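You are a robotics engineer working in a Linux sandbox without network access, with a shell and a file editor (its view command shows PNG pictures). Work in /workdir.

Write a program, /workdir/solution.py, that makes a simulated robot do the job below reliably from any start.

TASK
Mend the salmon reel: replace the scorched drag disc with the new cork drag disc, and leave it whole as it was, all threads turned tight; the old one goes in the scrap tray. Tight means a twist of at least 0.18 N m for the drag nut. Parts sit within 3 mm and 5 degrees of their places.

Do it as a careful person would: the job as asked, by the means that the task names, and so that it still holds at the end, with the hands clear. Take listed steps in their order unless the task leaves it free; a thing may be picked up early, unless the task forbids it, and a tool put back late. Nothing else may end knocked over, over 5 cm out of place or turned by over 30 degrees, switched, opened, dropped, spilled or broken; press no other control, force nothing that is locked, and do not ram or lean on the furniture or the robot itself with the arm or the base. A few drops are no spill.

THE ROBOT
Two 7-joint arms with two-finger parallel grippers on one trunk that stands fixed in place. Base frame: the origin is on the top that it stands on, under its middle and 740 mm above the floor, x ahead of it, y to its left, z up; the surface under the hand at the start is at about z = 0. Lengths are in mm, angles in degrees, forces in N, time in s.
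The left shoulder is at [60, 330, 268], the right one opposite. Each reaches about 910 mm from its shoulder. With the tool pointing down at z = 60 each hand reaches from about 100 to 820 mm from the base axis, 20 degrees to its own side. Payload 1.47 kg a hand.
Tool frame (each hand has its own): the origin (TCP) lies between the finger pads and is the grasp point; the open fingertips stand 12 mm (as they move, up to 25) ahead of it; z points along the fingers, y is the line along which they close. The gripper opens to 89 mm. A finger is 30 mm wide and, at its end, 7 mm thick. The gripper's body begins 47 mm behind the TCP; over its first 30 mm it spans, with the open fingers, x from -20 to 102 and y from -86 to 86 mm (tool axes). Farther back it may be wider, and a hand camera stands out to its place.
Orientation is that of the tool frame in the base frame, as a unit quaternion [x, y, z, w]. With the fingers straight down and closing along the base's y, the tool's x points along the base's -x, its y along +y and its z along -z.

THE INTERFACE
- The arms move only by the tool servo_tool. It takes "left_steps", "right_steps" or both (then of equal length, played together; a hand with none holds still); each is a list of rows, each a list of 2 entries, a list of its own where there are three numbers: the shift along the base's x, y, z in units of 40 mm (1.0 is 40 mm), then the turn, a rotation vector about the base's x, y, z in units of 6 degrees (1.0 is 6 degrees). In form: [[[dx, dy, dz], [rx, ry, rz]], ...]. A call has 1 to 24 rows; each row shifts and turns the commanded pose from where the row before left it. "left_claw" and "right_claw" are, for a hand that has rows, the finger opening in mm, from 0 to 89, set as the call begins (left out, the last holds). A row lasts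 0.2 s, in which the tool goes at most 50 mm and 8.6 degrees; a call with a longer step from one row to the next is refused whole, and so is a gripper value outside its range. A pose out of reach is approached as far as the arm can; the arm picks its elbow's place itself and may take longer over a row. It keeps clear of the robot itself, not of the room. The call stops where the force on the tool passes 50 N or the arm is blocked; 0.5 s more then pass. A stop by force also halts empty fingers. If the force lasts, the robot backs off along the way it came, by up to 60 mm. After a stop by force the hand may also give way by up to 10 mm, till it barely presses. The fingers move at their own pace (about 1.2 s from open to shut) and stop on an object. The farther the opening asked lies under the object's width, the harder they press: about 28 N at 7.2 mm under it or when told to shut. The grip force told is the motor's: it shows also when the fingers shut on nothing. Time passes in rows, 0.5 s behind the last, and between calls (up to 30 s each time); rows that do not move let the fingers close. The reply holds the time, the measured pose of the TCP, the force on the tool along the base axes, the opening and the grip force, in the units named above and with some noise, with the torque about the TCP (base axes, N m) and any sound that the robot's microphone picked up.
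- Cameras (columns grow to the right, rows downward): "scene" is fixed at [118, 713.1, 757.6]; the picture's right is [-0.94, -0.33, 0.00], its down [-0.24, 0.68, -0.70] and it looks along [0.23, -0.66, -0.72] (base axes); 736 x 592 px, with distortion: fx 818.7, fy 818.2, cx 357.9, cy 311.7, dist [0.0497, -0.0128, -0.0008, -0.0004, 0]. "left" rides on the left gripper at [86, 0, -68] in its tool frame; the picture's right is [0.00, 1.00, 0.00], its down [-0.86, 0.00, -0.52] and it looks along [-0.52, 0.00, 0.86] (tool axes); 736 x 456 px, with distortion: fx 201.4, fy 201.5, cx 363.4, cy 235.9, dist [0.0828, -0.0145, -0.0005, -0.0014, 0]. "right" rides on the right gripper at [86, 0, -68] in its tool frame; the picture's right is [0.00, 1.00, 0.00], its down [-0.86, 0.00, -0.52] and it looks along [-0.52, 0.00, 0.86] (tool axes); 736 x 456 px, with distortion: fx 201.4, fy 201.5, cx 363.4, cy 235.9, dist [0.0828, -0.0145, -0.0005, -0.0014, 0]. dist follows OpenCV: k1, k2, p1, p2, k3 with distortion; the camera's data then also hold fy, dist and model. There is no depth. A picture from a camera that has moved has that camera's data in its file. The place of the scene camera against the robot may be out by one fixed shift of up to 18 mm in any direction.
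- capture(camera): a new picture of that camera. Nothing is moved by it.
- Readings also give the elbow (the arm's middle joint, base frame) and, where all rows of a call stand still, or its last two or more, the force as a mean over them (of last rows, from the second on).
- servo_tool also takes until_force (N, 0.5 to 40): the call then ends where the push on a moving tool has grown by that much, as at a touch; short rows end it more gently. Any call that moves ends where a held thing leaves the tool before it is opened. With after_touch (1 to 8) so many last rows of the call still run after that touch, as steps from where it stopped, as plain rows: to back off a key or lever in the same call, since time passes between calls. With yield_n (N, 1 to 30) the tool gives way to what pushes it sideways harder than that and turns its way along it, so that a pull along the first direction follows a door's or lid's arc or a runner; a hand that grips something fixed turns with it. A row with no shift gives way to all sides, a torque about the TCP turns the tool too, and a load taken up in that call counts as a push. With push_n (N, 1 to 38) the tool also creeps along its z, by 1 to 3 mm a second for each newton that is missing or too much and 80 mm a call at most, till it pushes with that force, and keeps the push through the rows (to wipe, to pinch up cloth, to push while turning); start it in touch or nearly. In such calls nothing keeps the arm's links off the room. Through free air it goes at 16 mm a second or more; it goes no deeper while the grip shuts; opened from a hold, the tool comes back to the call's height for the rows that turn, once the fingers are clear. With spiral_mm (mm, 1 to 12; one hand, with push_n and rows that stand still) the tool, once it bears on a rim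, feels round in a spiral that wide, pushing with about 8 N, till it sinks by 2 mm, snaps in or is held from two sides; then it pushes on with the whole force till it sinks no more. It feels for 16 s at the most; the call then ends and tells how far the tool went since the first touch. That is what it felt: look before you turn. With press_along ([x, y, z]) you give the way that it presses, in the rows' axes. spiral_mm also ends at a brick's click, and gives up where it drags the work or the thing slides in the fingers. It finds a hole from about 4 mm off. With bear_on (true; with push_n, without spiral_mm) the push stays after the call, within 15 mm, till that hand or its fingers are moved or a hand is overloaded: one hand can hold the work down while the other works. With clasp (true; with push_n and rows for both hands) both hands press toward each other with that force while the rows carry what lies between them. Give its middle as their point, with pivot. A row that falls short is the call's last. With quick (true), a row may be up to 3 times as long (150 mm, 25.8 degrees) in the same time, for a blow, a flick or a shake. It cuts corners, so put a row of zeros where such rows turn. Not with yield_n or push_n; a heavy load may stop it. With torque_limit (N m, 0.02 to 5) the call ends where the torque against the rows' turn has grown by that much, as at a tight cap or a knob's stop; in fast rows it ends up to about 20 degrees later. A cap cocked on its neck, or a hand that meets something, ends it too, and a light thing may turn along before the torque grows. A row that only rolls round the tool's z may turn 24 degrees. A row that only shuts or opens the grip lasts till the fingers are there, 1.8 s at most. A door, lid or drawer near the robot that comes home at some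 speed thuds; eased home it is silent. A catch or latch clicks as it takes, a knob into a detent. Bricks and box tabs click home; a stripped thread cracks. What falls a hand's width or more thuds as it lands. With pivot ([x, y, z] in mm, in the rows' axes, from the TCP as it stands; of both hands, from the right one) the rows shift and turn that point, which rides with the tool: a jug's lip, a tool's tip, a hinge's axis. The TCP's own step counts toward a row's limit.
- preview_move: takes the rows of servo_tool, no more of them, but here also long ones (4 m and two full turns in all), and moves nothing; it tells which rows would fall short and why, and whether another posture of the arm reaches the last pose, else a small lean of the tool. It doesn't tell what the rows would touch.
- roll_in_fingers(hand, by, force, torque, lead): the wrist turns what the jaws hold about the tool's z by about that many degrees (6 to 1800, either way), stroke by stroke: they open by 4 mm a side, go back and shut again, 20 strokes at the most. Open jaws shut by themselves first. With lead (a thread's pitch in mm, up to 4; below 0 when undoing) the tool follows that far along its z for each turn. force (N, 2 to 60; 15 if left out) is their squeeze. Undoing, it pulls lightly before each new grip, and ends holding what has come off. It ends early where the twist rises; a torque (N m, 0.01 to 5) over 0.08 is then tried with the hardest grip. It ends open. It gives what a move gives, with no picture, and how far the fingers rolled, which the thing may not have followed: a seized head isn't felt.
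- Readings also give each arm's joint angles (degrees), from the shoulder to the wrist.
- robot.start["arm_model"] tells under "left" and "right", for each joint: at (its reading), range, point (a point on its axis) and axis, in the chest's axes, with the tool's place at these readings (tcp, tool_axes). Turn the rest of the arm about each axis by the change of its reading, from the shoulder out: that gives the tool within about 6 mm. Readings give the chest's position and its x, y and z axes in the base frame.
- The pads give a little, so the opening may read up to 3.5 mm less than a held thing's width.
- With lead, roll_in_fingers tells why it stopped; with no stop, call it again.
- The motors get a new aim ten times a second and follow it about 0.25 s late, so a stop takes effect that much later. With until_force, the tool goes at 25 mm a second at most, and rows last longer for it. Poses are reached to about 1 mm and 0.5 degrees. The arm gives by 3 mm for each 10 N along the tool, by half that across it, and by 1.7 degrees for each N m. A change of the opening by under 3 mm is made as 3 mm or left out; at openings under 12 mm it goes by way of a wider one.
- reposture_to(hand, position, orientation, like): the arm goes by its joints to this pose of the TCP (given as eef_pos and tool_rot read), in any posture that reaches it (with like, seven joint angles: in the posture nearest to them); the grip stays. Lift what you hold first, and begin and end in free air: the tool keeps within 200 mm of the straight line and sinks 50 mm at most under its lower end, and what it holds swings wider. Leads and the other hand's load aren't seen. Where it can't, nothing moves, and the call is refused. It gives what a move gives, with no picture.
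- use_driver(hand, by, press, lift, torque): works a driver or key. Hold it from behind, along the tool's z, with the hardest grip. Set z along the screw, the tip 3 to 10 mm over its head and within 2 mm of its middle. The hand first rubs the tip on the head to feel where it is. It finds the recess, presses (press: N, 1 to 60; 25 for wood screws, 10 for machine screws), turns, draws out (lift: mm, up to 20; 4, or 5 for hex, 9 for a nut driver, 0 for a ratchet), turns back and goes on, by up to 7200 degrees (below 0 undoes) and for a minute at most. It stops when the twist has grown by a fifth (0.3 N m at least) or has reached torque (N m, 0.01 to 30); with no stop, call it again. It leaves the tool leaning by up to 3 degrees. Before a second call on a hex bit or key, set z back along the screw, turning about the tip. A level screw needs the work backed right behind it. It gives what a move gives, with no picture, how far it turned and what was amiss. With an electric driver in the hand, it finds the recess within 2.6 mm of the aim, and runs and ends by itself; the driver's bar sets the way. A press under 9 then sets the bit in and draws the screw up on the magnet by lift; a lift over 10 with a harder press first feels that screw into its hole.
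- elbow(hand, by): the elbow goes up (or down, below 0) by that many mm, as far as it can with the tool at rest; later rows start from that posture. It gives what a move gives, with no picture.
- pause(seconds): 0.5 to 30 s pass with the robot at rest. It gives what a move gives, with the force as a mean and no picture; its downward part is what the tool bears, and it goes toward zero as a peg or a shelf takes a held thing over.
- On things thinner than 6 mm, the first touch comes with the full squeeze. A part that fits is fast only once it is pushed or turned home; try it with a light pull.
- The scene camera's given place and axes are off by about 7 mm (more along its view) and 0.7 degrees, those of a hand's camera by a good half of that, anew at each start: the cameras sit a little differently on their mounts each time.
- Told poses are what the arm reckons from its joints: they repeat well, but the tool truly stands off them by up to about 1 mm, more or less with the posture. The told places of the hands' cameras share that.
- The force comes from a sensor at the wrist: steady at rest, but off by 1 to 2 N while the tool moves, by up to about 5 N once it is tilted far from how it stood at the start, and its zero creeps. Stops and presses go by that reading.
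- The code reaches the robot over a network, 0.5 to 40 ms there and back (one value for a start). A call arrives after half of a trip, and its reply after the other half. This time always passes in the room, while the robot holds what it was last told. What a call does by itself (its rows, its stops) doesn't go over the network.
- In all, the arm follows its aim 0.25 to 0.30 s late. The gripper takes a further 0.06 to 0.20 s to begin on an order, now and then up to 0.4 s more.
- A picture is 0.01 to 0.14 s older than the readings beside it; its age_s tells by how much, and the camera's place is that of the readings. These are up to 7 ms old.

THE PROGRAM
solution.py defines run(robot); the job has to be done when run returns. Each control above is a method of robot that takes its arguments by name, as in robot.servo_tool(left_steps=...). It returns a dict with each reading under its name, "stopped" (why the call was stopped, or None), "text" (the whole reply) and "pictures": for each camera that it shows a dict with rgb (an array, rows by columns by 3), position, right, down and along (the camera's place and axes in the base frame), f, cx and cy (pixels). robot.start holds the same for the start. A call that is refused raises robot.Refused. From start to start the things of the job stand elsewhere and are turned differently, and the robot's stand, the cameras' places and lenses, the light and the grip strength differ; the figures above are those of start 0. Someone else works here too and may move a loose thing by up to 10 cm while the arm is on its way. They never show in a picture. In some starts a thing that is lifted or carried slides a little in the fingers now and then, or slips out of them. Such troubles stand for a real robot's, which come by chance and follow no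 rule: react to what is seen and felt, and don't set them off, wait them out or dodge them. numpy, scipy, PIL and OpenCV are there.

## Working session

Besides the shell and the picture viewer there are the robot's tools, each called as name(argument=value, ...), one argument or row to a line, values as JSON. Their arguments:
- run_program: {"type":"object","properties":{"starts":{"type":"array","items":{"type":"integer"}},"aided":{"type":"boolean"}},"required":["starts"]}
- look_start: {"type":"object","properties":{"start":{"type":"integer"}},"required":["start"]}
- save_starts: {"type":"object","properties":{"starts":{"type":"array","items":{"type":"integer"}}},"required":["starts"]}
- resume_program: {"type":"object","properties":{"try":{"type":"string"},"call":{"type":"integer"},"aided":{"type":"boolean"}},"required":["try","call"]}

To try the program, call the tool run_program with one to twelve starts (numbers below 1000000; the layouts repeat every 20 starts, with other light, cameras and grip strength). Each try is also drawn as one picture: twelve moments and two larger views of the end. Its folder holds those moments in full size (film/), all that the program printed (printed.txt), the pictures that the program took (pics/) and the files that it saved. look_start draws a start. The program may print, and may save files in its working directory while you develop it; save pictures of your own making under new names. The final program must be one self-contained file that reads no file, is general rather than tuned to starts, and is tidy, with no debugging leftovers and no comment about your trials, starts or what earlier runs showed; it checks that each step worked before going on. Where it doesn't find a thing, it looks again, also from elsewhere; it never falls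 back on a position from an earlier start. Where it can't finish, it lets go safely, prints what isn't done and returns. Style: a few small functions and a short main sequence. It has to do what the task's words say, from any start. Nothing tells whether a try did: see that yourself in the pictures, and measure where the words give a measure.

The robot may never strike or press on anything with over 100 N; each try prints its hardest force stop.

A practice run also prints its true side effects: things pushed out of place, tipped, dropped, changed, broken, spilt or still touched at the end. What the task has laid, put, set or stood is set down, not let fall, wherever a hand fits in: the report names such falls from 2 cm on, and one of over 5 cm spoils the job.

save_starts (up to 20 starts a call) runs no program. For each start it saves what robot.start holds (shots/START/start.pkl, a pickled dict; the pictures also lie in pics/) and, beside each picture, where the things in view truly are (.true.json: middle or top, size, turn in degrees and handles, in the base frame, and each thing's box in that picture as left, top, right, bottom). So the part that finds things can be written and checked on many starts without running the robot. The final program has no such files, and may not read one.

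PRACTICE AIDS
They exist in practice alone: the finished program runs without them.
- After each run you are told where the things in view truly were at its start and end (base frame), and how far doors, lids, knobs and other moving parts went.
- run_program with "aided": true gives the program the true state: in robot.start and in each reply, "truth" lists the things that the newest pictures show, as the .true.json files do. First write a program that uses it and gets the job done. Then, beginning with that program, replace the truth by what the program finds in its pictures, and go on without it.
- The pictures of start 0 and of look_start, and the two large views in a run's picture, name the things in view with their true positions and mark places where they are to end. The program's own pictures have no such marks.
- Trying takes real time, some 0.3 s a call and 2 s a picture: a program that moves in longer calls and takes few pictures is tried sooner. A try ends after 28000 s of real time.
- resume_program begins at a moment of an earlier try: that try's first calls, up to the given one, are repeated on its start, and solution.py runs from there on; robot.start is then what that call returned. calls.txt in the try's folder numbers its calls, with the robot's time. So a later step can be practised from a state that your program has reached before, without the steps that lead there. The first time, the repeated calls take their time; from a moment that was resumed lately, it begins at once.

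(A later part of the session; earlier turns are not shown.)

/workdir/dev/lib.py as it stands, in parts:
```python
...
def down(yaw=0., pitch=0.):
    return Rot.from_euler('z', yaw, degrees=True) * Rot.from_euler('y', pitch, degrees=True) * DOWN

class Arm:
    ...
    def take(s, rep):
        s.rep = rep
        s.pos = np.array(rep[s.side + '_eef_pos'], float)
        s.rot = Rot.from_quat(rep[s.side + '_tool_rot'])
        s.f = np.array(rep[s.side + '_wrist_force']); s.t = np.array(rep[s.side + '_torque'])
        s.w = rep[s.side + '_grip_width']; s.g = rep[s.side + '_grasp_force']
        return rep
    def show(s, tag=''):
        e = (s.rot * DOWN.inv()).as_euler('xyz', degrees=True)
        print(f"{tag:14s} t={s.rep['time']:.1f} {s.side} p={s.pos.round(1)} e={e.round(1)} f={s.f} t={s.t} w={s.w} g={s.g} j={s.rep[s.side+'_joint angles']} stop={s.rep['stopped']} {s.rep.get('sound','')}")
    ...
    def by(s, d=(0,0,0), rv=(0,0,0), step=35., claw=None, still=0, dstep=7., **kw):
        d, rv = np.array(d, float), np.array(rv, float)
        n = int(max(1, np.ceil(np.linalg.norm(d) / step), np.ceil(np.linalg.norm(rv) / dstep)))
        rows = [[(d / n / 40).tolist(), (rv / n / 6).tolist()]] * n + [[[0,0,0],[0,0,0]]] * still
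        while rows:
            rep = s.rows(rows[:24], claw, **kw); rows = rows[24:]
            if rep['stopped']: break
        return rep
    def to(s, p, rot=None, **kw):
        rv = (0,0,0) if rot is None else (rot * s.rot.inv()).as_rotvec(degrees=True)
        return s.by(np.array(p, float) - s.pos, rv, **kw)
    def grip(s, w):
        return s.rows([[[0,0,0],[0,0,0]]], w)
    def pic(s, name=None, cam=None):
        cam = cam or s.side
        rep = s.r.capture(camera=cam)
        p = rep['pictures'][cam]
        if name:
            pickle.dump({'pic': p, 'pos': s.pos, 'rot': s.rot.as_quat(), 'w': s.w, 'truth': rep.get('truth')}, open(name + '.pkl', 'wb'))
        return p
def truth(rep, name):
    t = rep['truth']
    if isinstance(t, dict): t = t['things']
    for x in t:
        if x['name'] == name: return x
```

View /workdir/dev/a.png

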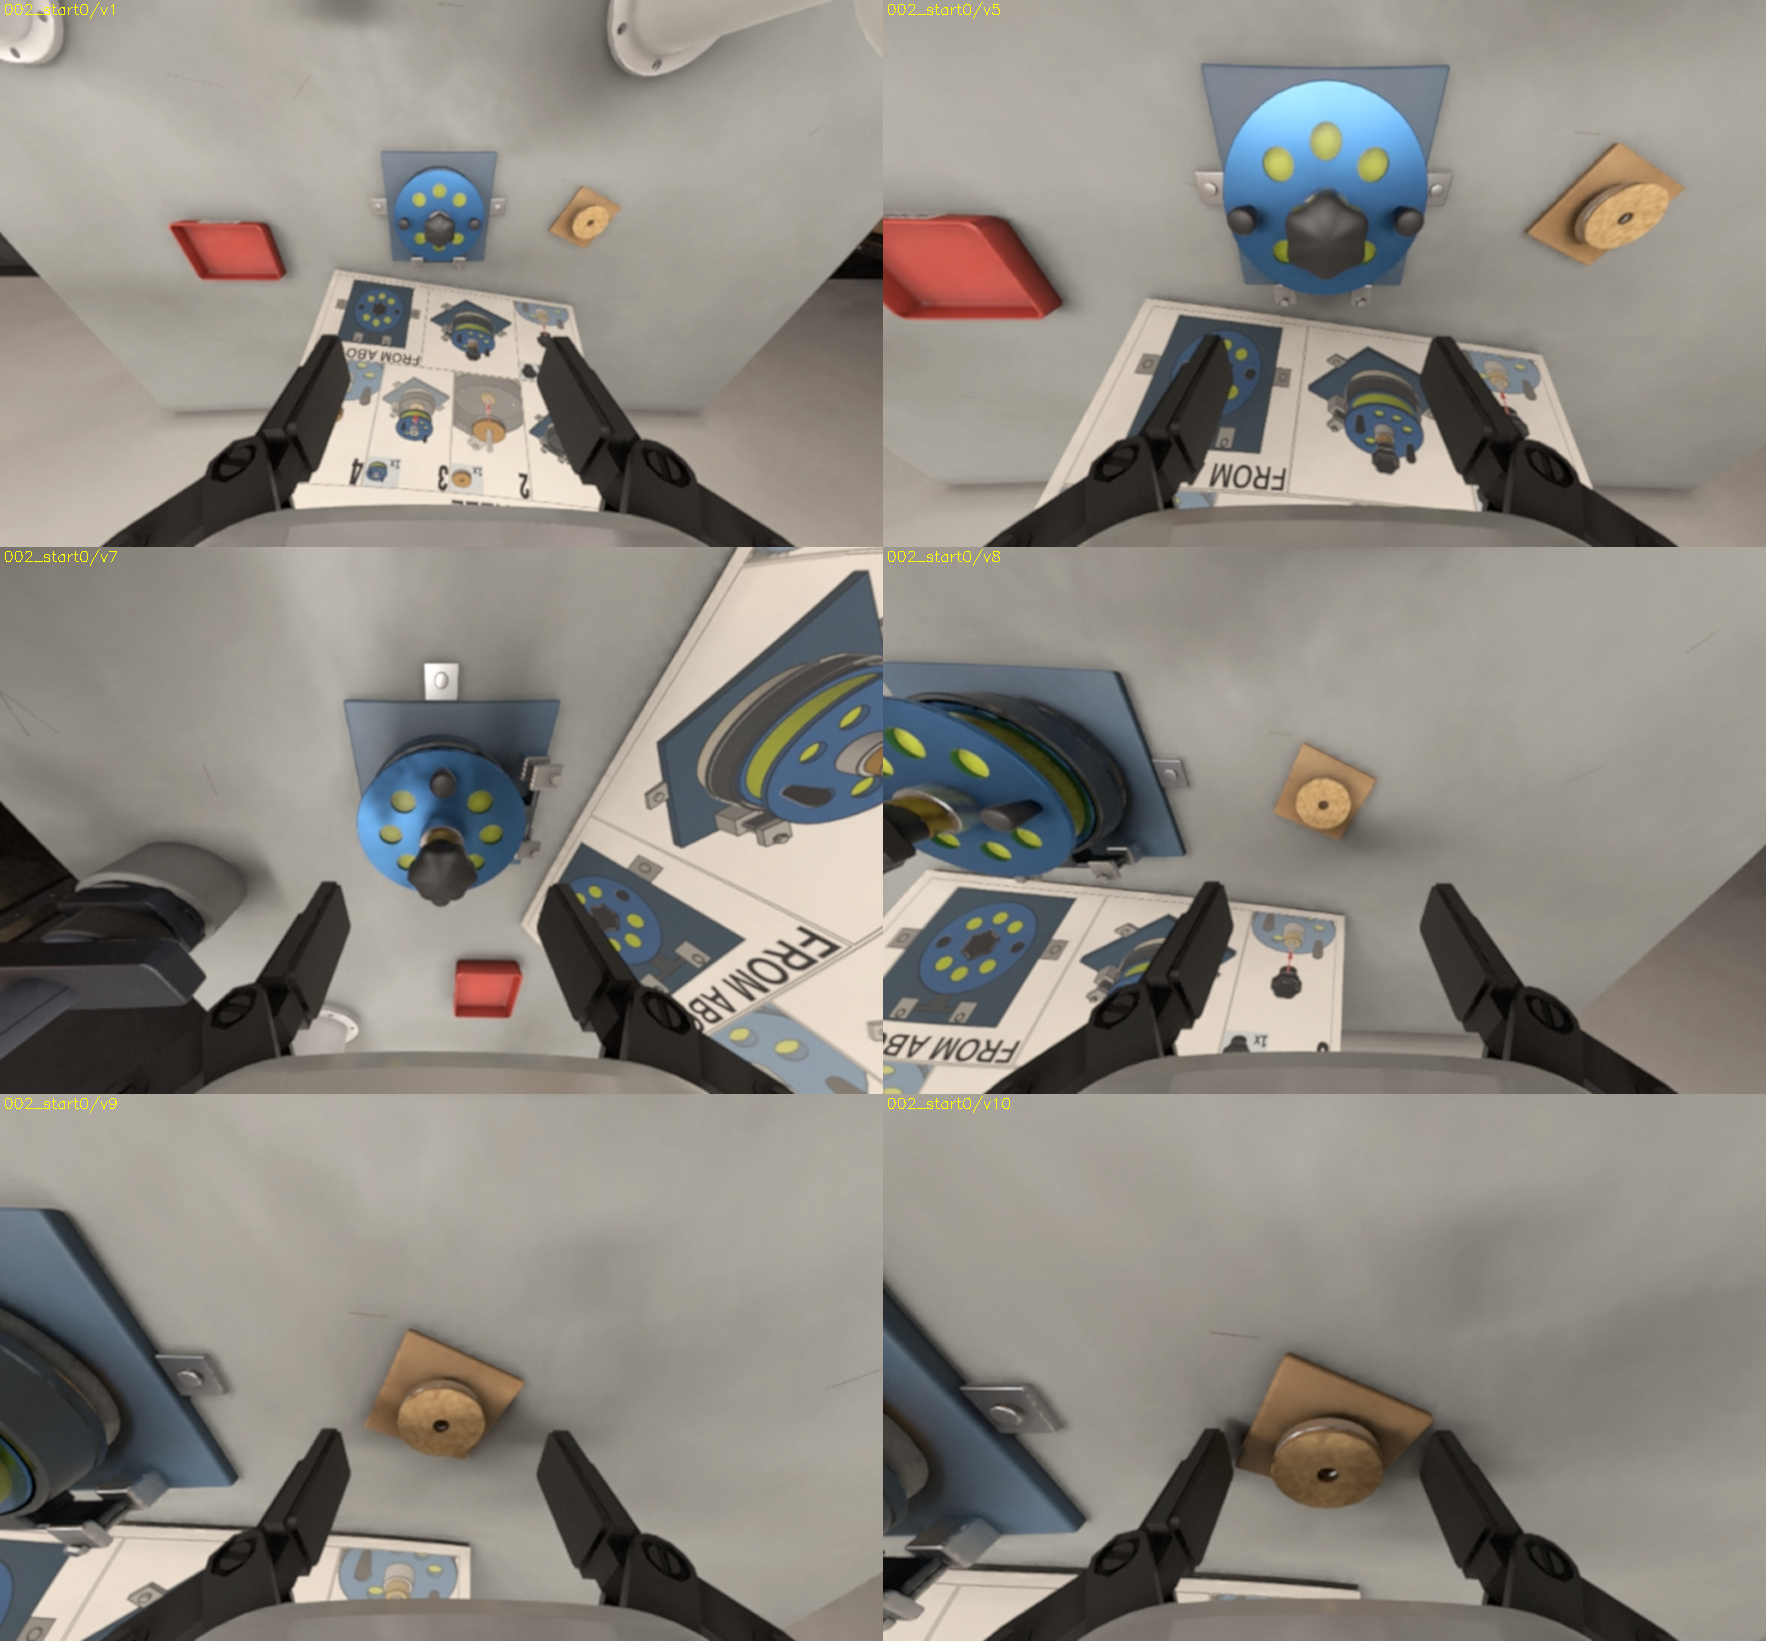

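View /workdir/dev/b.png

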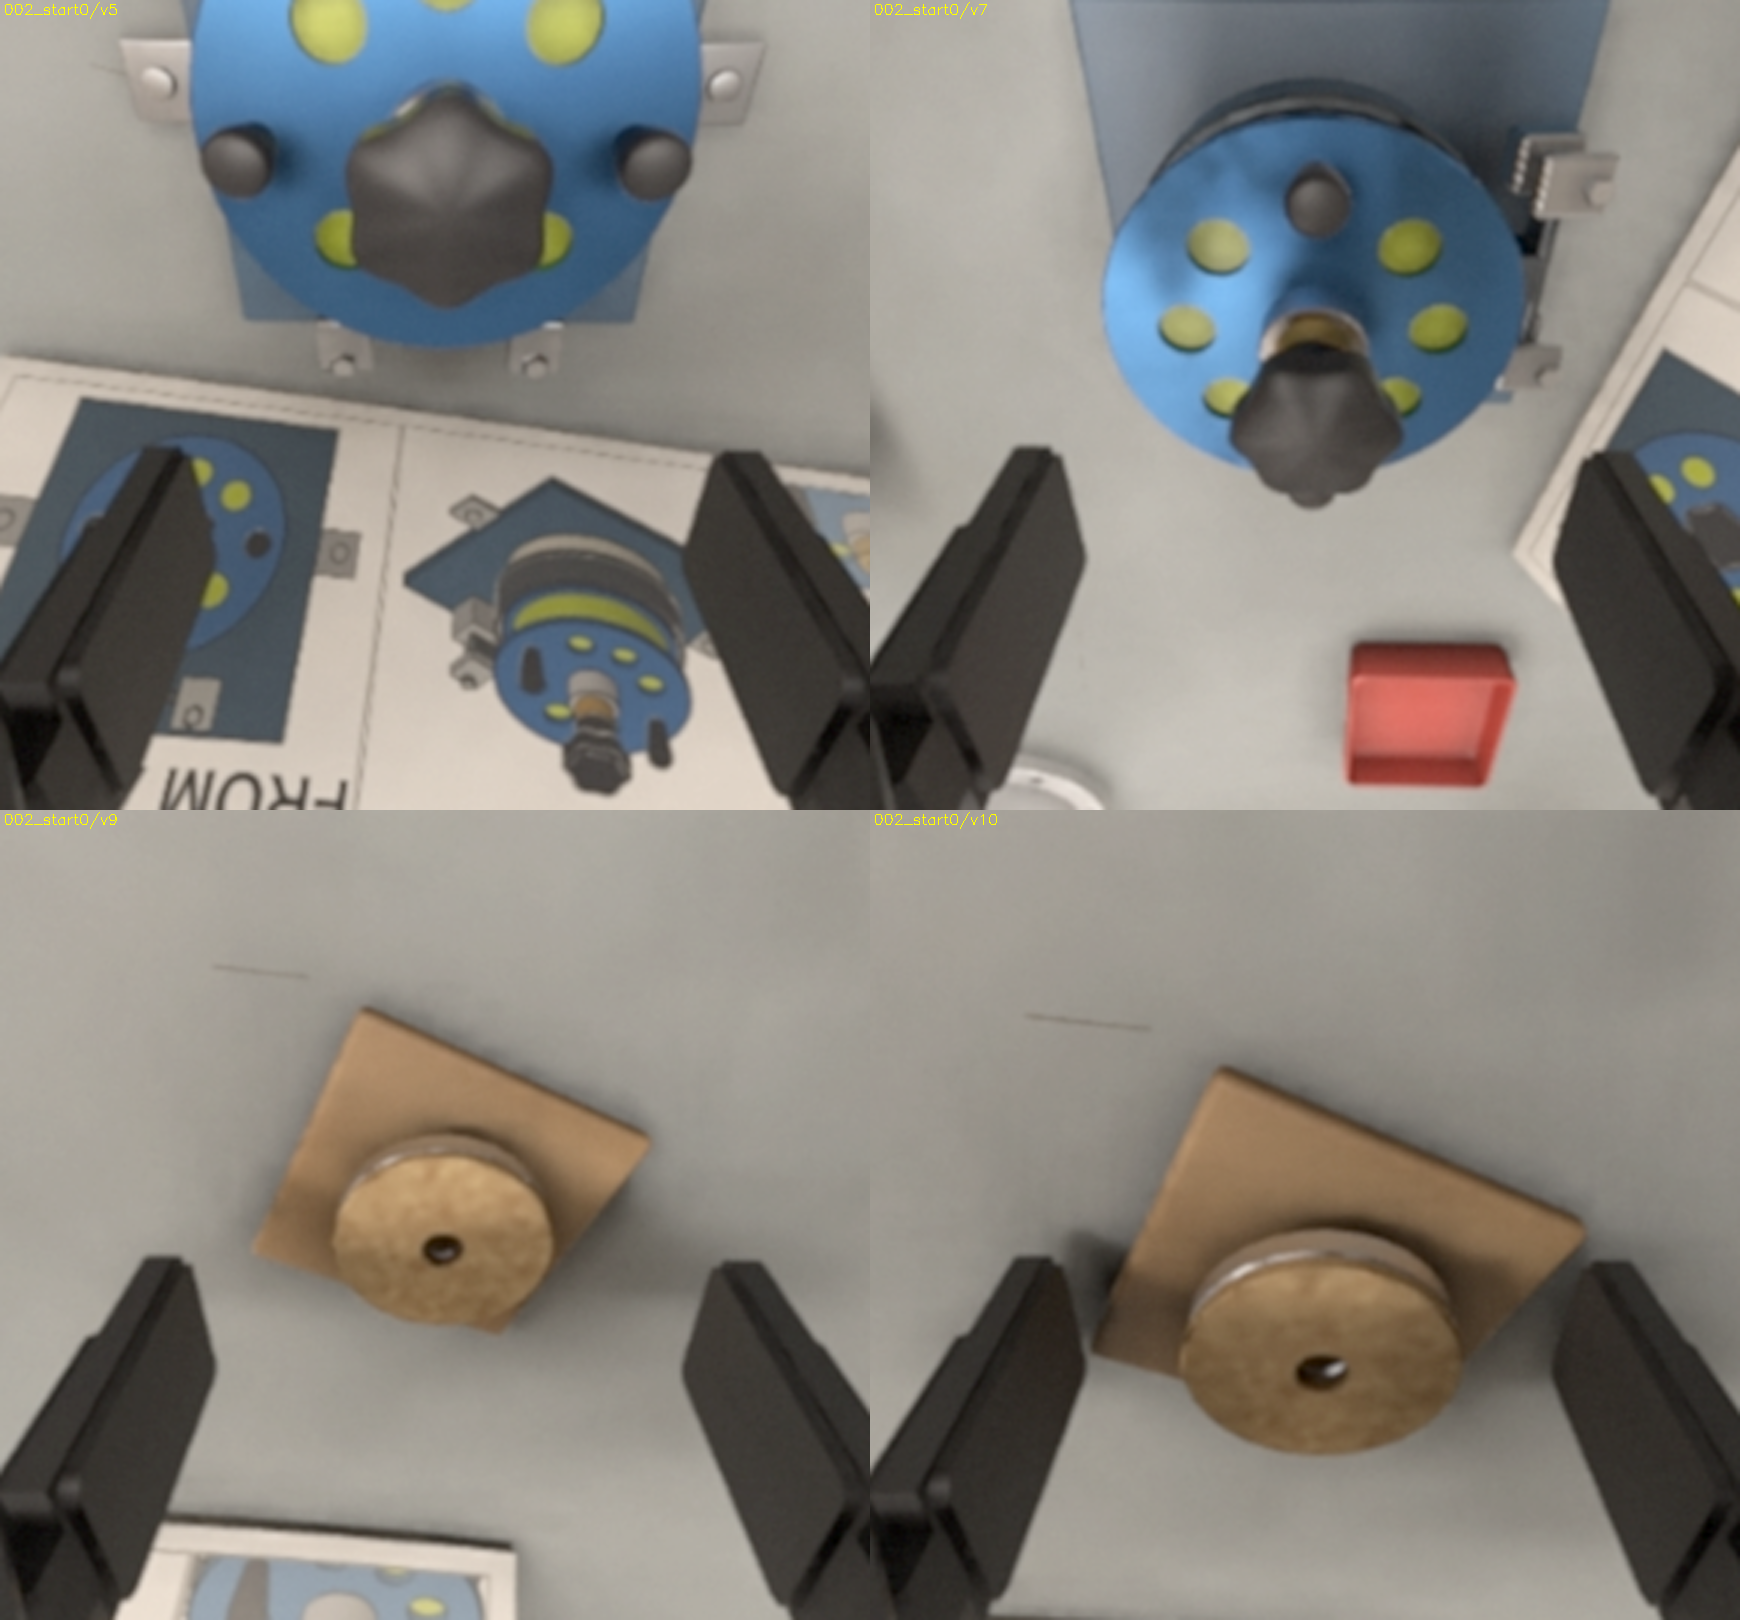

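```bash
cd /workdir; cat >> dev/lib.py <<'EOF'
def tr(A, *names):
    rep = A.r.capture(camera=A.side)
    for x in rep['truth']:
        if not names or any(n in x['name'] for n in names): print('   ', {k: v for k, v in x.items() if k != 'box'})
    return rep
def extra(rep):
    for l in rep['text'].split('\n'):
        if not l.startswith(('left_', 'right_', 'chest', 'time')): print('   >', l)
def tip(w): return 12 + np.sqrt(55**2 - (35.47 - (89 - w) / 2)**2) - 42.04
EOF
cat > dev/e1.py <<'EOF'
def run(robot):
    L, R = Arm(robot, 'left'), Arm(robot, 'right')
    c = np.array(truth(robot.start, 'drag nut')['centre'])
    L.to([300, 560, 330], down()); L.show('park')
    R.to([300, -67, 330], down()); R.show()
    R.to([c[0], c[1], 250], down(90)); R.show()
    R.to([c[0], c[1], 150], down(90), claw=55); R.show()
    R.to([c[0], c[1], 150], down(90), still=2); R.show()
    R.pic('a0')
    R.to([c[0], c[1], 122], down(90), still=2); R.show()
    R.to([c[0], c[1], 122], down(90), still=2); R.show()
    R.pic('a1')
    R.grip(20); R.show('grip')
    R.pic('a2')
    for i in range(6):
        rep = R.take(robot.roll_in_fingers(hand='right', by=-180, lead=-1.5, force=30)); R.show('roll'); extra(rep)
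        tr(R, 'nut', 'collar', 'spool')
EOF
cat dev/lib.py dev/e1.py > solution.py
```

```text
(no output)
```

run_program(
  starts=[0],
  aided=true,
)

```text
start 0: the program ran to its end; ended at 170 s after 23 calls; force stops 0; side effects: none; picture: runs/003_start0/film.png
truly, at the start (base frame, mm): cork drag disc middle [279.0, 315.0, 18.0], turned -116.0 degrees; reel spool middle [260.0, 100.0, 64.0], turned -90.0 degrees; thrust collar middle [260.0, 100.0, 84.0], turned -90.0 degrees; drag nut middle [260.0, 100.0, 101.0], turned -90.0 degrees; reel scrap top [330.0, -210.0, 4.0], turned -90.0 degrees; disc rest middle [279.0, 315.0, 7.0], turned -116.0 degrees; reel leaflet middle [493.0, 119.0, 133.0], turned -100.0 degrees; scrap tray middle [330.0, -210.0, 11.0], turned -90.0 degrees
truly, at the end (base frame, mm): cork drag disc middle [279.0, 315.0, 18.0], turned -116.0 degrees; reel spool middle [260.0, 100.0, 65.0], turned -90.0 degrees; thrust collar middle [260.0, 100.0, 85.0], turned -90.0 degrees; drag nut middle [260.0, 100.0, 104.0], turned -90.0 degrees; reel scrap top [330.0, -210.0, 4.0], turned -90.0 degrees; reel leaflet middle [493.0, 119.0, 133.0], turned -100.0 degrees; disc rest middle [279.0, 315.0, 7.0], turned -116.0 degrees; scrap tray middle [330.0, -210.0, 11.0], turned -90.0 degrees
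=0.1 j=[175.2, -30.1, -104.2, 122.7, -37.5, 55.4, 2.3] stop=None 
   > fingers rolled: -180.0
   > strokes: 3
    {'name': 'reel spool', 'centre': [260.0, 100.0, 65.0], 'size': [112.0, 112.0, 47.0], 'yaw': -90.0, 'tilt': 0, 'foot_top_z': [41.0, 88.0]}
    {'name': 'thrust collar', 'centre': [260.0, 100.0, 85.0], 'size': [22.0, 22.0, 9.0], 'yaw': -90.0, 'tilt': 0, 'foot_top_z': [80.0, 89.0]}
    {'name': 'drag nut', 'centre': [260.0, 100.0, 102.0], 'size': [36.0, 36.0, 23.0], 'yaw': 90.0, 'tilt': 0, 'foot_top_z': [91.0, 114.0]}
roll           t=118.4 right p=[259.5 100.  124.4] e=[  1.6  -0.3 -89.6] f=[ 0.  -0.5 -0.2] t=[ 0.07 -0.01 -0.01] w=52.4 g=0.1 j=[174.9, -30.2, -103.6, 122.8, -38.4, 55.8, 2.7] stop=None 
   > fingers rolled: -180.0
   > strokes: 3
    {'name': 'reel spool', 'centre': [260.0, 100.0, 65.0], 'size': [112.0, 112.0, 47.0], 'yaw': -90.0, 'tilt': 0, 'foot_top_z': [41.0, 88.0]}
    {'name': 'thrust collar', 'centre': [260.0, 100.0, 85.0], 'size': [22.0, 22.0, 9.0], 'yaw': -90.0, 'tilt': 0, 'foot_top_z': [80.0, 89.0]}
    {'name': 'drag nut', 'centre': [260.0, 100.0, 103.0], 'size': [36.0, 36.0, 23.0], 'yaw': -90.0, 'tilt': 0, 'foot_top_z': [91.0, 115.0]}
roll           t=143.5 right p=[259.5 100.3 125.5] e=[  2.2  -0.7 -89.5] f=[ 0.3 -0.3 -0.2] t=[ 0.04  0.02 -0.01] w=52.4 g=0.1 j=[175.2, -30.2, -103.5, 122.6, -39.0, 56.4, 3.3] stop=None 
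   > fingers rolled: -180.0
   > strokes: 3
    {'name': 'reel spool', 'centre': [260.0, 100.0, 65.0], 'size': [112.0, 112.0, 47.0], 'yaw': -90.0, 'tilt': 0, 'foot_top_z': [41.0, 88.0]}
    {'name': 'thrust collar', 'centre': [260.0, 100.0, 85.0], 'size': [22.0, 22.0, 9.0], 'yaw': -90.0, 'tilt': 0, 'foot_top_z': [80.0, 89.0]}
    {'name': 'drag nut', 'centre': [260.0, 100.0, 104.0], 'size': [36.0, 36.0, 23.0], 'yaw': 90.0, 'tilt': 0, 'foot_top_z': [92.0, 115.0]}
roll           t=169.8 right p=[259.3  99.7 126.3] e=[  2.1  -0.7 -89.5] f=[-0.3 -0.7 -0.4] t=[ 0.11 -0.04  0.  ] w=53.5 g=0.0 j=[175.1, -29.9, -103.4, 122.7, -38.5, 56.3, 2.9] stop=None 
   > fingers rolled: -180.0
   > strokes: 3
    {'name': 'reel spool', 'centre': [260.0, 100.0, 65.0], 'size': [112.0, 112.0, 47.0], 'yaw': -90.0, 'tilt': 0, 'foot_top_z': [41.0, 88.0]}
    {'name': 'thrust collar', 'centre': [260.0, 100.0, 85.0], 'size': [22.0, 22.0, 9.0], 'yaw': -90.0, 'tilt': 0, 'foot_top_z': [80.0, 89.0]}
    {'name': 'drag nut', 'centre': [260.0, 100.0, 104.0], 'size': [36.0, 36.0, 23.0], 'yaw': -90.0, 'tilt': 0, 'foot_top_z': [93.0, 116.0]}
```

```bash
cd /workdir; r=$(ls -d runs/* | tail -1); echo $r; cat $r/printed.txt | cut -c1-400; tail -3 $r/calls.txt
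```

```text
runs/003_start0
park           t=2.6 left p=[301.5 558.9 330.8] e=[-0.1  0.   0.1] f=[-0.1  0.1 -0.2] t=[-0.01 -0.02  0.  ] w=88.8 g=0.0 j=[-74.4, -31.5, 23.1, 126.5, 12.0, 83.2, 124.2] stop=None 
               t=3.8 right p=[299.3 -67.7 329.5] e=[ 0.1 -0.2 -0. ] f=[-0.1 -0.3 -0.1] t=[0.04 0.   0.  ] w=88.8 g=0.0 j=[42.3, -24.4, 4.3, 123.8, 1.7, 80.2, -134.1] stop=None 
               t=7.1 right p=[260.9 101.1 250.5] e=[ 0.2  0.3 89.8] f=[-0.2  0.2  0.1] t=[-0.03 -0.03  0.01] w=88.8 g=0.0 j=[165.7, -39.1, -81.7, 109.9, -39.3, 80.0, -175.3] stop=None 
               t=8.3 right p=[259.8  99.2 150. ] e=[-0.3  0.2 89.8] f=[-0.5 -0.2  0. ] t=[ 0.01 -0.06  0.  ] w=54.8 g=0.1 j=[169.1, -44.1, -91.7, 119.8, -48.9, 68.1, -170.1] stop=None 
               t=9.5 right p=[260.  100.1 150.2] e=[-0.1 -0.6 90.4] f=[-0.2 -0.2  0. ] t=[ 0.03 -0.03  0.  ] w=54.8 g=0.0 j=[168.8, -44.3, -91.5, 119.9, -49.0, 67.7, -170.6] stop=None 
               t=10.7 right p=[260.2  99.9 122.2] e=[ 0.2  0.2 89.8] f=[ 0.  -0.5  0.2] t=[0.07 0.   0.  ] w=54.8 g=0.0 j=[171.0, -49.0, -94.2, 120.4, -54.2, 67.9, -167.3] stop=None 
               t=11.8 right p=[260.2  99.9 122.3] e=[ 0.2  0.2 89.8] f=[-0.1 -0.5  0. ] t=[ 0.08 -0.02  0.  ] w=54.8 g=0.0 j=[171.0, -49.0, -94.1, 120.4, -54.2, 67.9, -167.3] stop=None 
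grip           t=13.2 right p=[259.9  99.9 122.5] e=[-0.3 -0.  89.8] f=[-0.9  0.8  0. ] t=[-0.11 -0.11  0.04] w=36.0 g=28.5 j=[170.9, -48.7, -94.0, 120.7, -54.5, 67.6, -167.0] stop=None 
roll           t=46.0 right p=[260.1 100.1 123.3] e=[  0.2  -0.2 -90.2] f=[0.2 0.  0.1] t=[0.   0.01 0.01] w=52.4 g=0.2 j=[175.3, -29.8, -104.7, 122.7, -36.3, 55.1, 1.5] stop=None 
   > fingers rolled: -180.0
   > strokes: 3
    {'name': 'reel spool', 'centre': [260.0, 100.0, 65.0], 'size': [112.0, 112.0, 47.0], 'yaw': -90.0, 'tilt': 0, 'foot_top_z': [41.0, 88.0]}
    {'name': 'thrust collar', 'centre': [260.0, 100.0, 85.0], 'size': [22.0, 22.0, 9.0], 'yaw': -90.0, 'tilt': 0, 'foot_top_z': [80.0, 89.0]}
    {'name': 'drag nut', 'centre': [260.0, 100.0, 101.0], 'size': [36.0, 36.0, 23.0], 'yaw': 90.0, 'tilt': 0, 'foot_top_z': [90.0, 113.0]}
roll           t=70.0 right p=[260.   99.9 123.4] e=[  0.6  -0.2 -89.8] f=[-0.2 -0.1  0. ] t=[ 0.01 -0.03  0.  ] w=53.2 g=0.0 j=[175.2, -29.5, -104.6, 122.9, -36.5, 55.0, 1.3] stop=None 
   > fingers rolled: -180.0
   > strokes: 3
    {'name': 'reel spool', 'centre': [260.0, 100.0, 65.0], 'size': [112.0, 112.0, 47.0], 'yaw': -90.0, 'tilt': 0, 'foot_top_z': [41.0, 88.0]}
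    {'name': 'thrust collar', 'centre': [260.0, 100.0, 85.0], 'size': [22.0, 22.0, 9.0], 'yaw': -90.0, 'tilt': 0, 'foot_top_z': [80.0, 89.0]}
    {'name': 'drag nut', 'centre': [260.0, 100.0, 102.0], 'size': [36.0, 36.0, 23.0], 'yaw': -90.0, 'tilt': 0, 'foot_top_z': [90.0, 113.0]}
roll           t=94.0 right p=[259.9 100.5 123.8] e=[  1.   -0.2 -90. ] f=[-0.3  0.1  0. ] t=[-0.03 -0.05  0.  ] w=53.2 g=0.1 j=[175.2, -30.1, -104.2, 122.7, -37.5, 55.4, 2.3] stop=None 
   > fingers rolled: -180.0
   > strokes: 3
    {'name': 'reel spool', 'centre': [260.0, 100.0, 65.0], 'size': [112.0, 112.0, 47.0], 'yaw': -90.0, 'tilt': 0, 'foot_top_z': [41.0, 88.0]}
    {'name': 'thrust collar', 'centre': [260.0, 100.0, 85.0], 'size': [22.0, 22.0, 9.0], 'yaw': -90.0, 'tilt': 0, 'foot_top_z': [80.0, 89.0]}
    {'name': 'drag nut', 'centre': [260.0, 100.0, 102.0], 'size': [36.0, 36.0, 23.0], 'yaw': 90.0, 'tilt': 0, 'foot_top_z': [91.0, 114.0]}
roll           t=118.4 right p=[259.5 100.  124.4] e=[  1.6  -0.3 -89.6] f=[ 0.  -0.5 -0.2] t=[ 0.07 -0.01 -0.01] w=52.4 g=0.1 j=[174.9, -30.2, -103.6, 122.8, -38.4, 55.8, 2.7] stop=None 
   > fingers rolled: -180.0
   > strokes: 3
    {'name': 'reel spool', 'centre': [260.0, 100.0, 65.0], 'size': [112.0, 112.0, 47.0], 'yaw': -90.0, 'tilt': 0, 'foot_top_z': [41.0, 88.0]}
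    {'name': 'thrust collar', 'centre': [260.0, 100.0, 85.0], 'size': [22.0, 22.0, 9.0], 'yaw': -90.0, 'tilt': 0, 'foot_top_z': [80.0, 89.0]}
    {'name': 'drag nut', 'centre': [260.0, 100.0, 103.0], 'size': [36.0, 36.0, 23.0], 'yaw': -90.0, 'tilt': 0, 'foot_top_z': [91.0, 115.0]}
roll           t=143.5 right p=[259.5 100.3 125.5] e=[  2.2  -0.7 -89.5] f=[ 0.3 -0.3 -0.2] t=[ 0.04  0.02 -0.01] w=52.4 g=0.1 j=[175.2, -30.2, -103.5, 122.6, -39.0, 56.4, 3.3] stop=None 
   > fingers rolled: -180.0
   > strokes: 3
    {'name': 'reel spool', 'centre': [260.0, 100.0, 65.0], 'size': [112.0, 112.0, 47.0], 'yaw': -90.0, 'tilt': 0, 'foot_top_z': [41.0, 88.0]}
    {'name': 'thrust collar', 'centre': [260.0, 100.0, 85.0], 'size': [22.0, 22.0, 9.0], 'yaw': -90.0, 'tilt': 0, 'foot_top_z': [80.0, 89.0]}
    {'name': 'drag nut', 'centre': [260.0, 100.0, 104.0], 'size': [36.0, 36.0, 23.0], 'yaw': 90.0, 'tilt': 0, 'foot_top_z': [92.0, 115.0]}
roll           t=169.8 right p=[259.3  99.7 126.3] e=[  2.1  -0.7 -89.5] f=[-0.3 -0.7 -0.4] t=[ 0.11 -0.04  0.  ] w=53.5 g=0.0 j=[175.1, -29.9, -103.4, 122.7, -38.5, 56.3, 2.9] stop=None 
   > fingers rolled: -180.0
   > strokes: 3
    {'name': 'reel spool', 'centre': [260.0, 100.0, 65.0], 'size': [112.0, 112.0, 47.0], 'yaw': -90.0, 'tilt': 0, 'foot_top_z': [41.0, 88.0]}
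    {'name': 'thrust collar', 'centre': [260.0, 100.0, 85.0], 'size': [22.0, 22.0, 9.0], 'yaw': -90.0, 'tilt': 0, 'foot_top_z': [80.0, 89.0]}
    {'name': 'drag nut', 'centre': [260.0, 100.0, 104.0], 'size': [36.0, 36.0, 23.0], 'yaw': -90.0, 'tilt': 0, 'foot_top_z': [93.0, 116.0]}
21 143.5 s capture
22 169.8 s roll_in_fingers
23 169.9 s capture
```

```bash
cd /workdir; python3 -c "
import pickle,numpy as np
for s in range(20):
    d=pickle.load(open(f'shots/{s}/start.pkl','rb'))
    print(s,d['left_joint angles'],d['right_joint angles'],d['chest position'],d['arm_model']['left']['point'][0],d['left_tool_rot'],d['right_tool_rot'], [k for k in d if 'allow' in k])
"
cat > dev/e1.py <<'EOF'
def run(robot):
    L, R = Arm(robot, 'left'), Arm(robot, 'right')
    c = np.array(truth(robot.start, 'drag nut')['centre'])
    L.to([300, 560, 330], down()); L.show('park')
    R.to([300, -67, 330], down()); R.show()
    R.to([c[0], c[1], 250], down(-90)); R.show()
    R.to([c[0], c[1], 150], down(-90), claw=55); R.show()
    R.to([c[0], c[1], 150], down(-90), still=2); R.show()
    R.pic('a0')
    R.to([c[0], c[1], 122], down(-90), still=2); R.show()
    R.to([c[0], c[1], 122], down(-90), still=2); R.show()
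    R.pic('a1')
    R.by(rv=(0,0,-150), dstep=20); R.show()
    z = 122
    for i in range(10):
        R.to([c[0], c[1], z], down(-240), still=2); R.show()
        R.grip(20); R.show('grip')
        R.by(still=2); R.show('still')
        for k in range(4):
            rep = R.by((0,0,1.25/6), rv=(0,0,60), dstep=20, still=3); R.show('turn')
        z += 1.25*4/6
        tr(R, 'nut', 'collar', 'spool')
        R.by((0,0,1.5), still=3); R.show('pull'); 
        if R.f[2] > -2: break
        R.by((0,0,-1.5))
        R.grip(48)
        R.by(rv=(0,0,-240), dstep=20); R.show('back')
    R.by((0,0,40)); tr(R); R.pic('a2')
EOF
cat dev/lib.py dev/e1.py > solution.py
```

```text
0 [-71.2, -26.4, 47.6, 122.2, 19.8, 77.1, 148.8] [39.4, -11.3, -0.5, 106.4, -0.1, 84.8, -141.1] [-0.2, 0.0, 268.1] [60.0, 330.0, 0.0] [-0.001, 1.0, -0.001, 0.0] [0.0, 1.0, 0.001, 0.001] []
1 [77.6, -52.8, -47.5, 125.3, -36.1, 95.1, -139.5] [36.6, -11.8, 1.3, 102.9, 0.3, 88.8, -142.1] [-0.0, -0.1, 268.0] [60.0, 330.0, 0.0] [-0.001, 1.0, 0.0, 0.0] [0.001, 1.0, 0.001, 0.001] []
2 [79.7, -47.6, -47.2, 130.9, -33.0, 86.4, -134.0] [37.1, -11.8, 1.5, 110.0, 0.3, 81.8, -141.5] [-0.0, 0.1, 268.0] [60.0, 330.0, 0.0] [0.0, 1.0, 0.0, 0.001] [0.0, 1.0, 0.0, 0.0] []
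3 [37.7, -14.7, -0.9, 108.7, -0.2, 86.0, -143.2] [74.6, -41.5, -43.6, 127.7, -27.4, 85.5, -138.6] [-0.1, 0.1, 268.1] [60.0, 330.0, 0.0] [0.0, 1.0, 0.0, 0.0] [0.0, 1.0, -0.001, 0.0] []
4 [26.5, 5.0, 11.3, 96.2, -1.0, 78.9, -142.1] [-70.1, -23.9, 44.0, 120.9, 16.7, 77.2, 147.4] [-0.1, 0.1, 268.0] [60.0, 330.0, 0.0] [-0.001, 1.0, 0.0, 0.001] [-0.001, 1.0, -0.001, 0.001] []
5 [62.3, -30.8, -24.0, 120.3, -12.1, 88.3, -138.3] [56.5, -19.4, -18.0, 118.5, -5.9, 80.1, -139.6] [0.0, 0.1, 268.2] [60.0, 330.0, 0.0] [0.0, 1.0, 0.0, 0.0] [-0.001, 1.0, 0.0, 0.0] []
6 [81.2, -42.0, -48.4, 128.2, -30.2, 83.7, -134.9] [58.4, -21.8, -19.7, 113.4, -7.1, 87.2, -139.8] [-0.2, -0.0, 268.2] [60.0, 330.0, 0.0] [-0.001, 1.0, 0.0, 0.0] [-0.001, 1.0, 0.0, -0.001] []
7 [50.3, -18.7, -12.7, 116.4, -4.1, 81.9, -141.3] [76.9, -38.1, -43.1, 120.9, -25.1, 89.1, -139.0] [0.1, -0.0, 268.0] [60.0, 330.0, 0.0] [0.0, 1.0, 0.0, 0.0] [-0.001, 1.0, -0.001, 0.0] []
8 [26.5, 5.2, 11.5, 95.7, -1.2, 79.1, -141.8] [-82.3, -16.2, 19.6, 121.7, 5.6, 73.6, 115.0] [-0.0, 0.1, 268.1] [60.0, 330.0, 0.0] [0.0, 1.0, 0.0, 0.001] [0.0, 1.0, 0.0, 0.001] []
9 [49.7, -17.5, -12.4, 124.1, -3.9, 73.1, -141.0] [64.3, -26.2, -24.5, 112.6, -10.6, 91.4, -138.0] [-0.1, 0.2, 268.1] [60.0, 330.0, 0.0] [0.0, 1.0, 0.0, 0.0] [0.002, 1.0, 0.0, 0.001] []
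10 [-49.0, -41.1, 15.8, 122.1, 10.4, 97.8, 144.6] [24.5, 20.0, 16.5, 81.6, -5.7, 79.1, -138.8] [0.1, -0.2, 267.9] [60.0, 330.0, 0.0] [-0.001, 1.0, 0.0, -0.001] [0.0, 1.0, 0.0, 0.0] []
11 [75.6, -61.8, -39.8, 120.5, -36.8, 110.0, -140.3] [43.3, 2.9, 5.0, 103.0, -0.3, 74.0, -131.7] [0.0, -0.1, 268.0] [60.0, 330.0, 0.0] [-0.001, 1.0, -0.001, 0.0] [-0.001, 1.0, 0.0, 0.0] []
12 [61.7, -32.2, -24.8, 127.6, -13.2, 82.4, -138.0] [82.7, -23.4, -49.6, 119.1, -18.0, 77.2, -140.3] [0.1, 0.0, 268.1] [60.0, 330.0, 0.0] [0.001, 1.0, 0.002, 0.001] [0.0, 1.0, 0.0, 0.0] []
13 [47.6, -14.6, -9.0, 113.0, -2.3, 81.5, -140.7] [61.8, -32.3, -24.7, 126.3, -13.0, 83.7, -138.0] [0.0, -0.0, 267.9] [60.0, 330.0, 0.0] [0.0, 1.0, 0.0, 0.0] [0.0, 1.0, 0.0, 0.0] []
14 [72.8, -38.2, -44.4, 120.8, -25.8, 88.6, -144.2] [39.3, -12.4, -1.2, 103.9, -0.5, 88.4, -141.8] [0.1, -0.1, 268.0] [60.0, 330.0, 0.0] [0.0, 1.0, 0.0, 0.001] [0.001, 1.0, -0.001, 0.002] []
15 [61.6, -28.5, -23.9, 123.2, -11.2, 83.3, -138.4] [61.6, -34.6, -24.1, 123.5, -13.4, 88.8, -138.4] [-0.0, 0.0, 268.0] [60.0, 330.0, 0.0] [0.001, 1.0, -0.001, 0.0] [0.0, 1.0, 0.0, 0.0] []
16 [82.4, -49.8, -42.7, 121.2, -31.8, 98.5, -133.5] [46.8, -16.7, -9.3, 109.1, -2.7, 87.4, -142.0] [-0.0, 0.0, 267.8] [60.0, 330.0, 0.0] [0.0, 1.0, 0.002, 0.001] [-0.001, 1.0, 0.0, 0.0] []
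17 [60.8, -23.7, -22.0, 115.4, -8.7, 86.8, -139.0] [60.7, -29.8, -22.8, 119.3, -11.1, 88.5, -139.1] [-0.1, -0.1, 267.9] [60.0, 330.0, 0.0] [0.0, 1.0, 0.0, 0.0] [-0.001, 1.0, 0.0, 0.001] []
18 [53.1, -27.9, -17.6, 122.1, -8.2, 84.7, -141.8] [60.6, -23.6, -21.6, 113.0, -8.5, 89.1, -139.3] [-0.0, 0.2, 268.1] [60.0, 330.0, 0.0] [0.0, 1.0, 0.0, 0.0] [0.0, 1.0, 0.0, 0.0] []
19 [-40.1, -31.9, 8.2, 118.6, 4.4, 93.0, 147.0] [33.6, 12.1, 9.2, 91.4, -2.0, 76.7, -136.9] [0.0, 0.1, 267.9] [60.0, 330.0, 0.0] [0.001, 1.0, 0.0, 0.001] [0.0, 1.0, 0.0, 0.0] []
```

run_program(
  starts=[0],
  aided=true,
)

```text
start 0: the program ran to its end; ended at 45 s after 34 calls; force stops 1, the hardest at 80 N; side effects: reel knob is still touched; picture: runs/004_start0/film.png
truly, at the start (base frame, mm): cork drag disc middle [279.0, 315.0, 18.0], turned -116.0 degrees; reel spool middle [260.0, 100.0, 64.0], turned -90.0 degrees; thrust collar middle [260.0, 100.0, 84.0], turned -90.0 degrees; drag nut middle [260.0, 100.0, 101.0], turned -90.0 degrees; reel scrap top [330.0, -210.0, 4.0], turned -90.0 degrees; disc rest middle [279.0, 315.0, 7.0], turned -116.0 degrees; reel leaflet middle [493.0, 119.0, 133.0], turned -100.0 degrees; scrap tray middle [330.0, -210.0, 11.0], turned -90.0 degrees
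truly, at the end (base frame, mm): cork drag disc middle [279.0, 315.0, 18.0], turned -116.0 degrees; reel spool middle [260.0, 100.0, 65.0], turned -90.0 degrees; thrust collar middle [260.0, 100.0, 85.0], turned -90.0 degrees; drag nut middle [260.0, 100.0, 102.0], turned 30.0 degrees; reel scrap top [330.0, -210.0, 4.0], turned -90.0 degrees; reel leaflet middle [493.0, 119.0, 133.0], turned -100.0 degrees; disc rest middle [279.0, 315.0, 7.0], turned -116.0 degrees; scrap tray middle [330.0, -210.0, 11.0], turned -90.0 degrees
=36.0 g=28.4 j=[49.7, 9.0, 15.7, 124.7, -3.4, 46.5, 127.1] stop=None 
turn           t=36.8 right p=[260.7 100.4 123.9] e=[-1.000e-01  1.000e-01 -1.797e+02] f=[ 2.4  1.7 -0.1] t=[ 0.   -0.02 -0.03] w=36.0 g=27.4 j=[44.5, 9.3, 21.0, 124.7, -4.7, 46.5, 68.1] stop=None 
turn           t=38.6 right p=[260.6 100.7 124. ] e=[  -0.     0.2 -119.6] f=[0.7 2.3 0.2] t=[ 0.03  0.   -0.03] w=36.0 g=28.1 j=[39.1, 9.7, 26.5, 124.7, -6.0, 46.5, 9.0] stop=None 
turn           t=40.3 right p=[260.2 100.7 124.2] e=[  0.1   0.2 -59.3] f=[ 0.5  2.8 -0.1] t=[-0.01 -0.01 -0.02] w=36.0 g=27.9 j=[38.1, 9.7, 27.5, 124.7, -6.0, 46.6, -51.2] stop=None 
turn           t=42.1 right p=[260.2 100.4 124.3] e=[0.1 0.1 0.3] f=[ 0.5 -0.3  0.4] t=[0.06 0.03 0.02] w=36.0 g=27.7 j=[32.1, 10.4, 33.7, 124.5, -7.7, 47.0, -109.7] stop=None 
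    {'name': 'reel spool', 'centre': [260.0, 100.0, 65.0], 'size': [112.0, 112.0, 47.0], 'yaw': -90.0, 'tilt': 0, 'foot_top_z': [41.0, 88.0]}
    {'name': 'thrust collar', 'centre': [260.0, 100.0, 85.0], 'size': [22.0, 22.0, 9.0], 'yaw': -90.0, 'tilt': 0, 'foot_top_z': [80.0, 89.0]}
    {'name': 'drag nut', 'centre': [260.0, 100.0, 102.0], 'size': [36.0, 36.0, 23.0], 'yaw': 30.0, 'tilt': 0, 'foot_top_z': [91.0, 114.0]}
pull           t=43.5 right p=[260.2 100.4 124.3] e=[0.1 0.1 0.3] f=[ 0.5  0.5 -1.8] t=[ 0.06 -0.01  0.02] w=36.0 g=28.6 j=[32.1, 10.4, 33.7, 124.6, -7.7, 47.0, -109.7] stop=None 
    {'name': 'cork drag disc', 'centre': [279.0, 315.0, 18.0], 'size': [46.0, 46.0, 9.0], 'yaw': -116.0, 'tilt': 0, 'foot_top_z': [13.0, 22.0]}
    {'name': 'reel spool', 'centre': [260.0, 100.0, 65.0], 'size': [112.0, 112.0, 47.0], 'yaw': -90.0, 'tilt': 0, 'foot_top_z': [41.0, 88.0]}
    {'name': 'thrust collar', 'centre': [260.0, 100.0, 85.0], 'size': [22.0, 22.0, 9.0], 'yaw': -90.0, 'tilt': 0, 'foot_top_z': [80.0, 89.0]}
    {'name': 'drag nut', 'centre': [260.0, 100.0, 102.0], 'size': [36.0, 36.0, 23.0], 'yaw': 30.0, 'tilt': 0, 'foot_top_z': [91.0, 114.0]}
    {'name': 'reel scrap', 'top': [330.0, -210.0, 4.0], 'size': [114.0, 84.0], 'yaw': -90.0}
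    {'name': 'reel leaflet', 'centre': [493.0, 119.0, 133.0], 'size': [420.0, 193.0, 265.0], 'yaw': -100.0, 'tilt': 0, 'foot_top_z': [0.0, 265.0]}
    {'name': 'disc rest', 'centre': [279.0, 315.0, 7.0], 'size': [70.0, 70.0, 13.0], 'yaw': -116.0, 'tilt': 0, 'foot_top_z': [0.0, 13.0]}
    {'name': 'scrap tray', 'centre': [330.0, -210.0, 11.0], 'size': [120.0, 90.0, 22.0], 'yaw': -90.0, 'tilt': 0, 'foot_top_z': [0.0, 22.0]}
```

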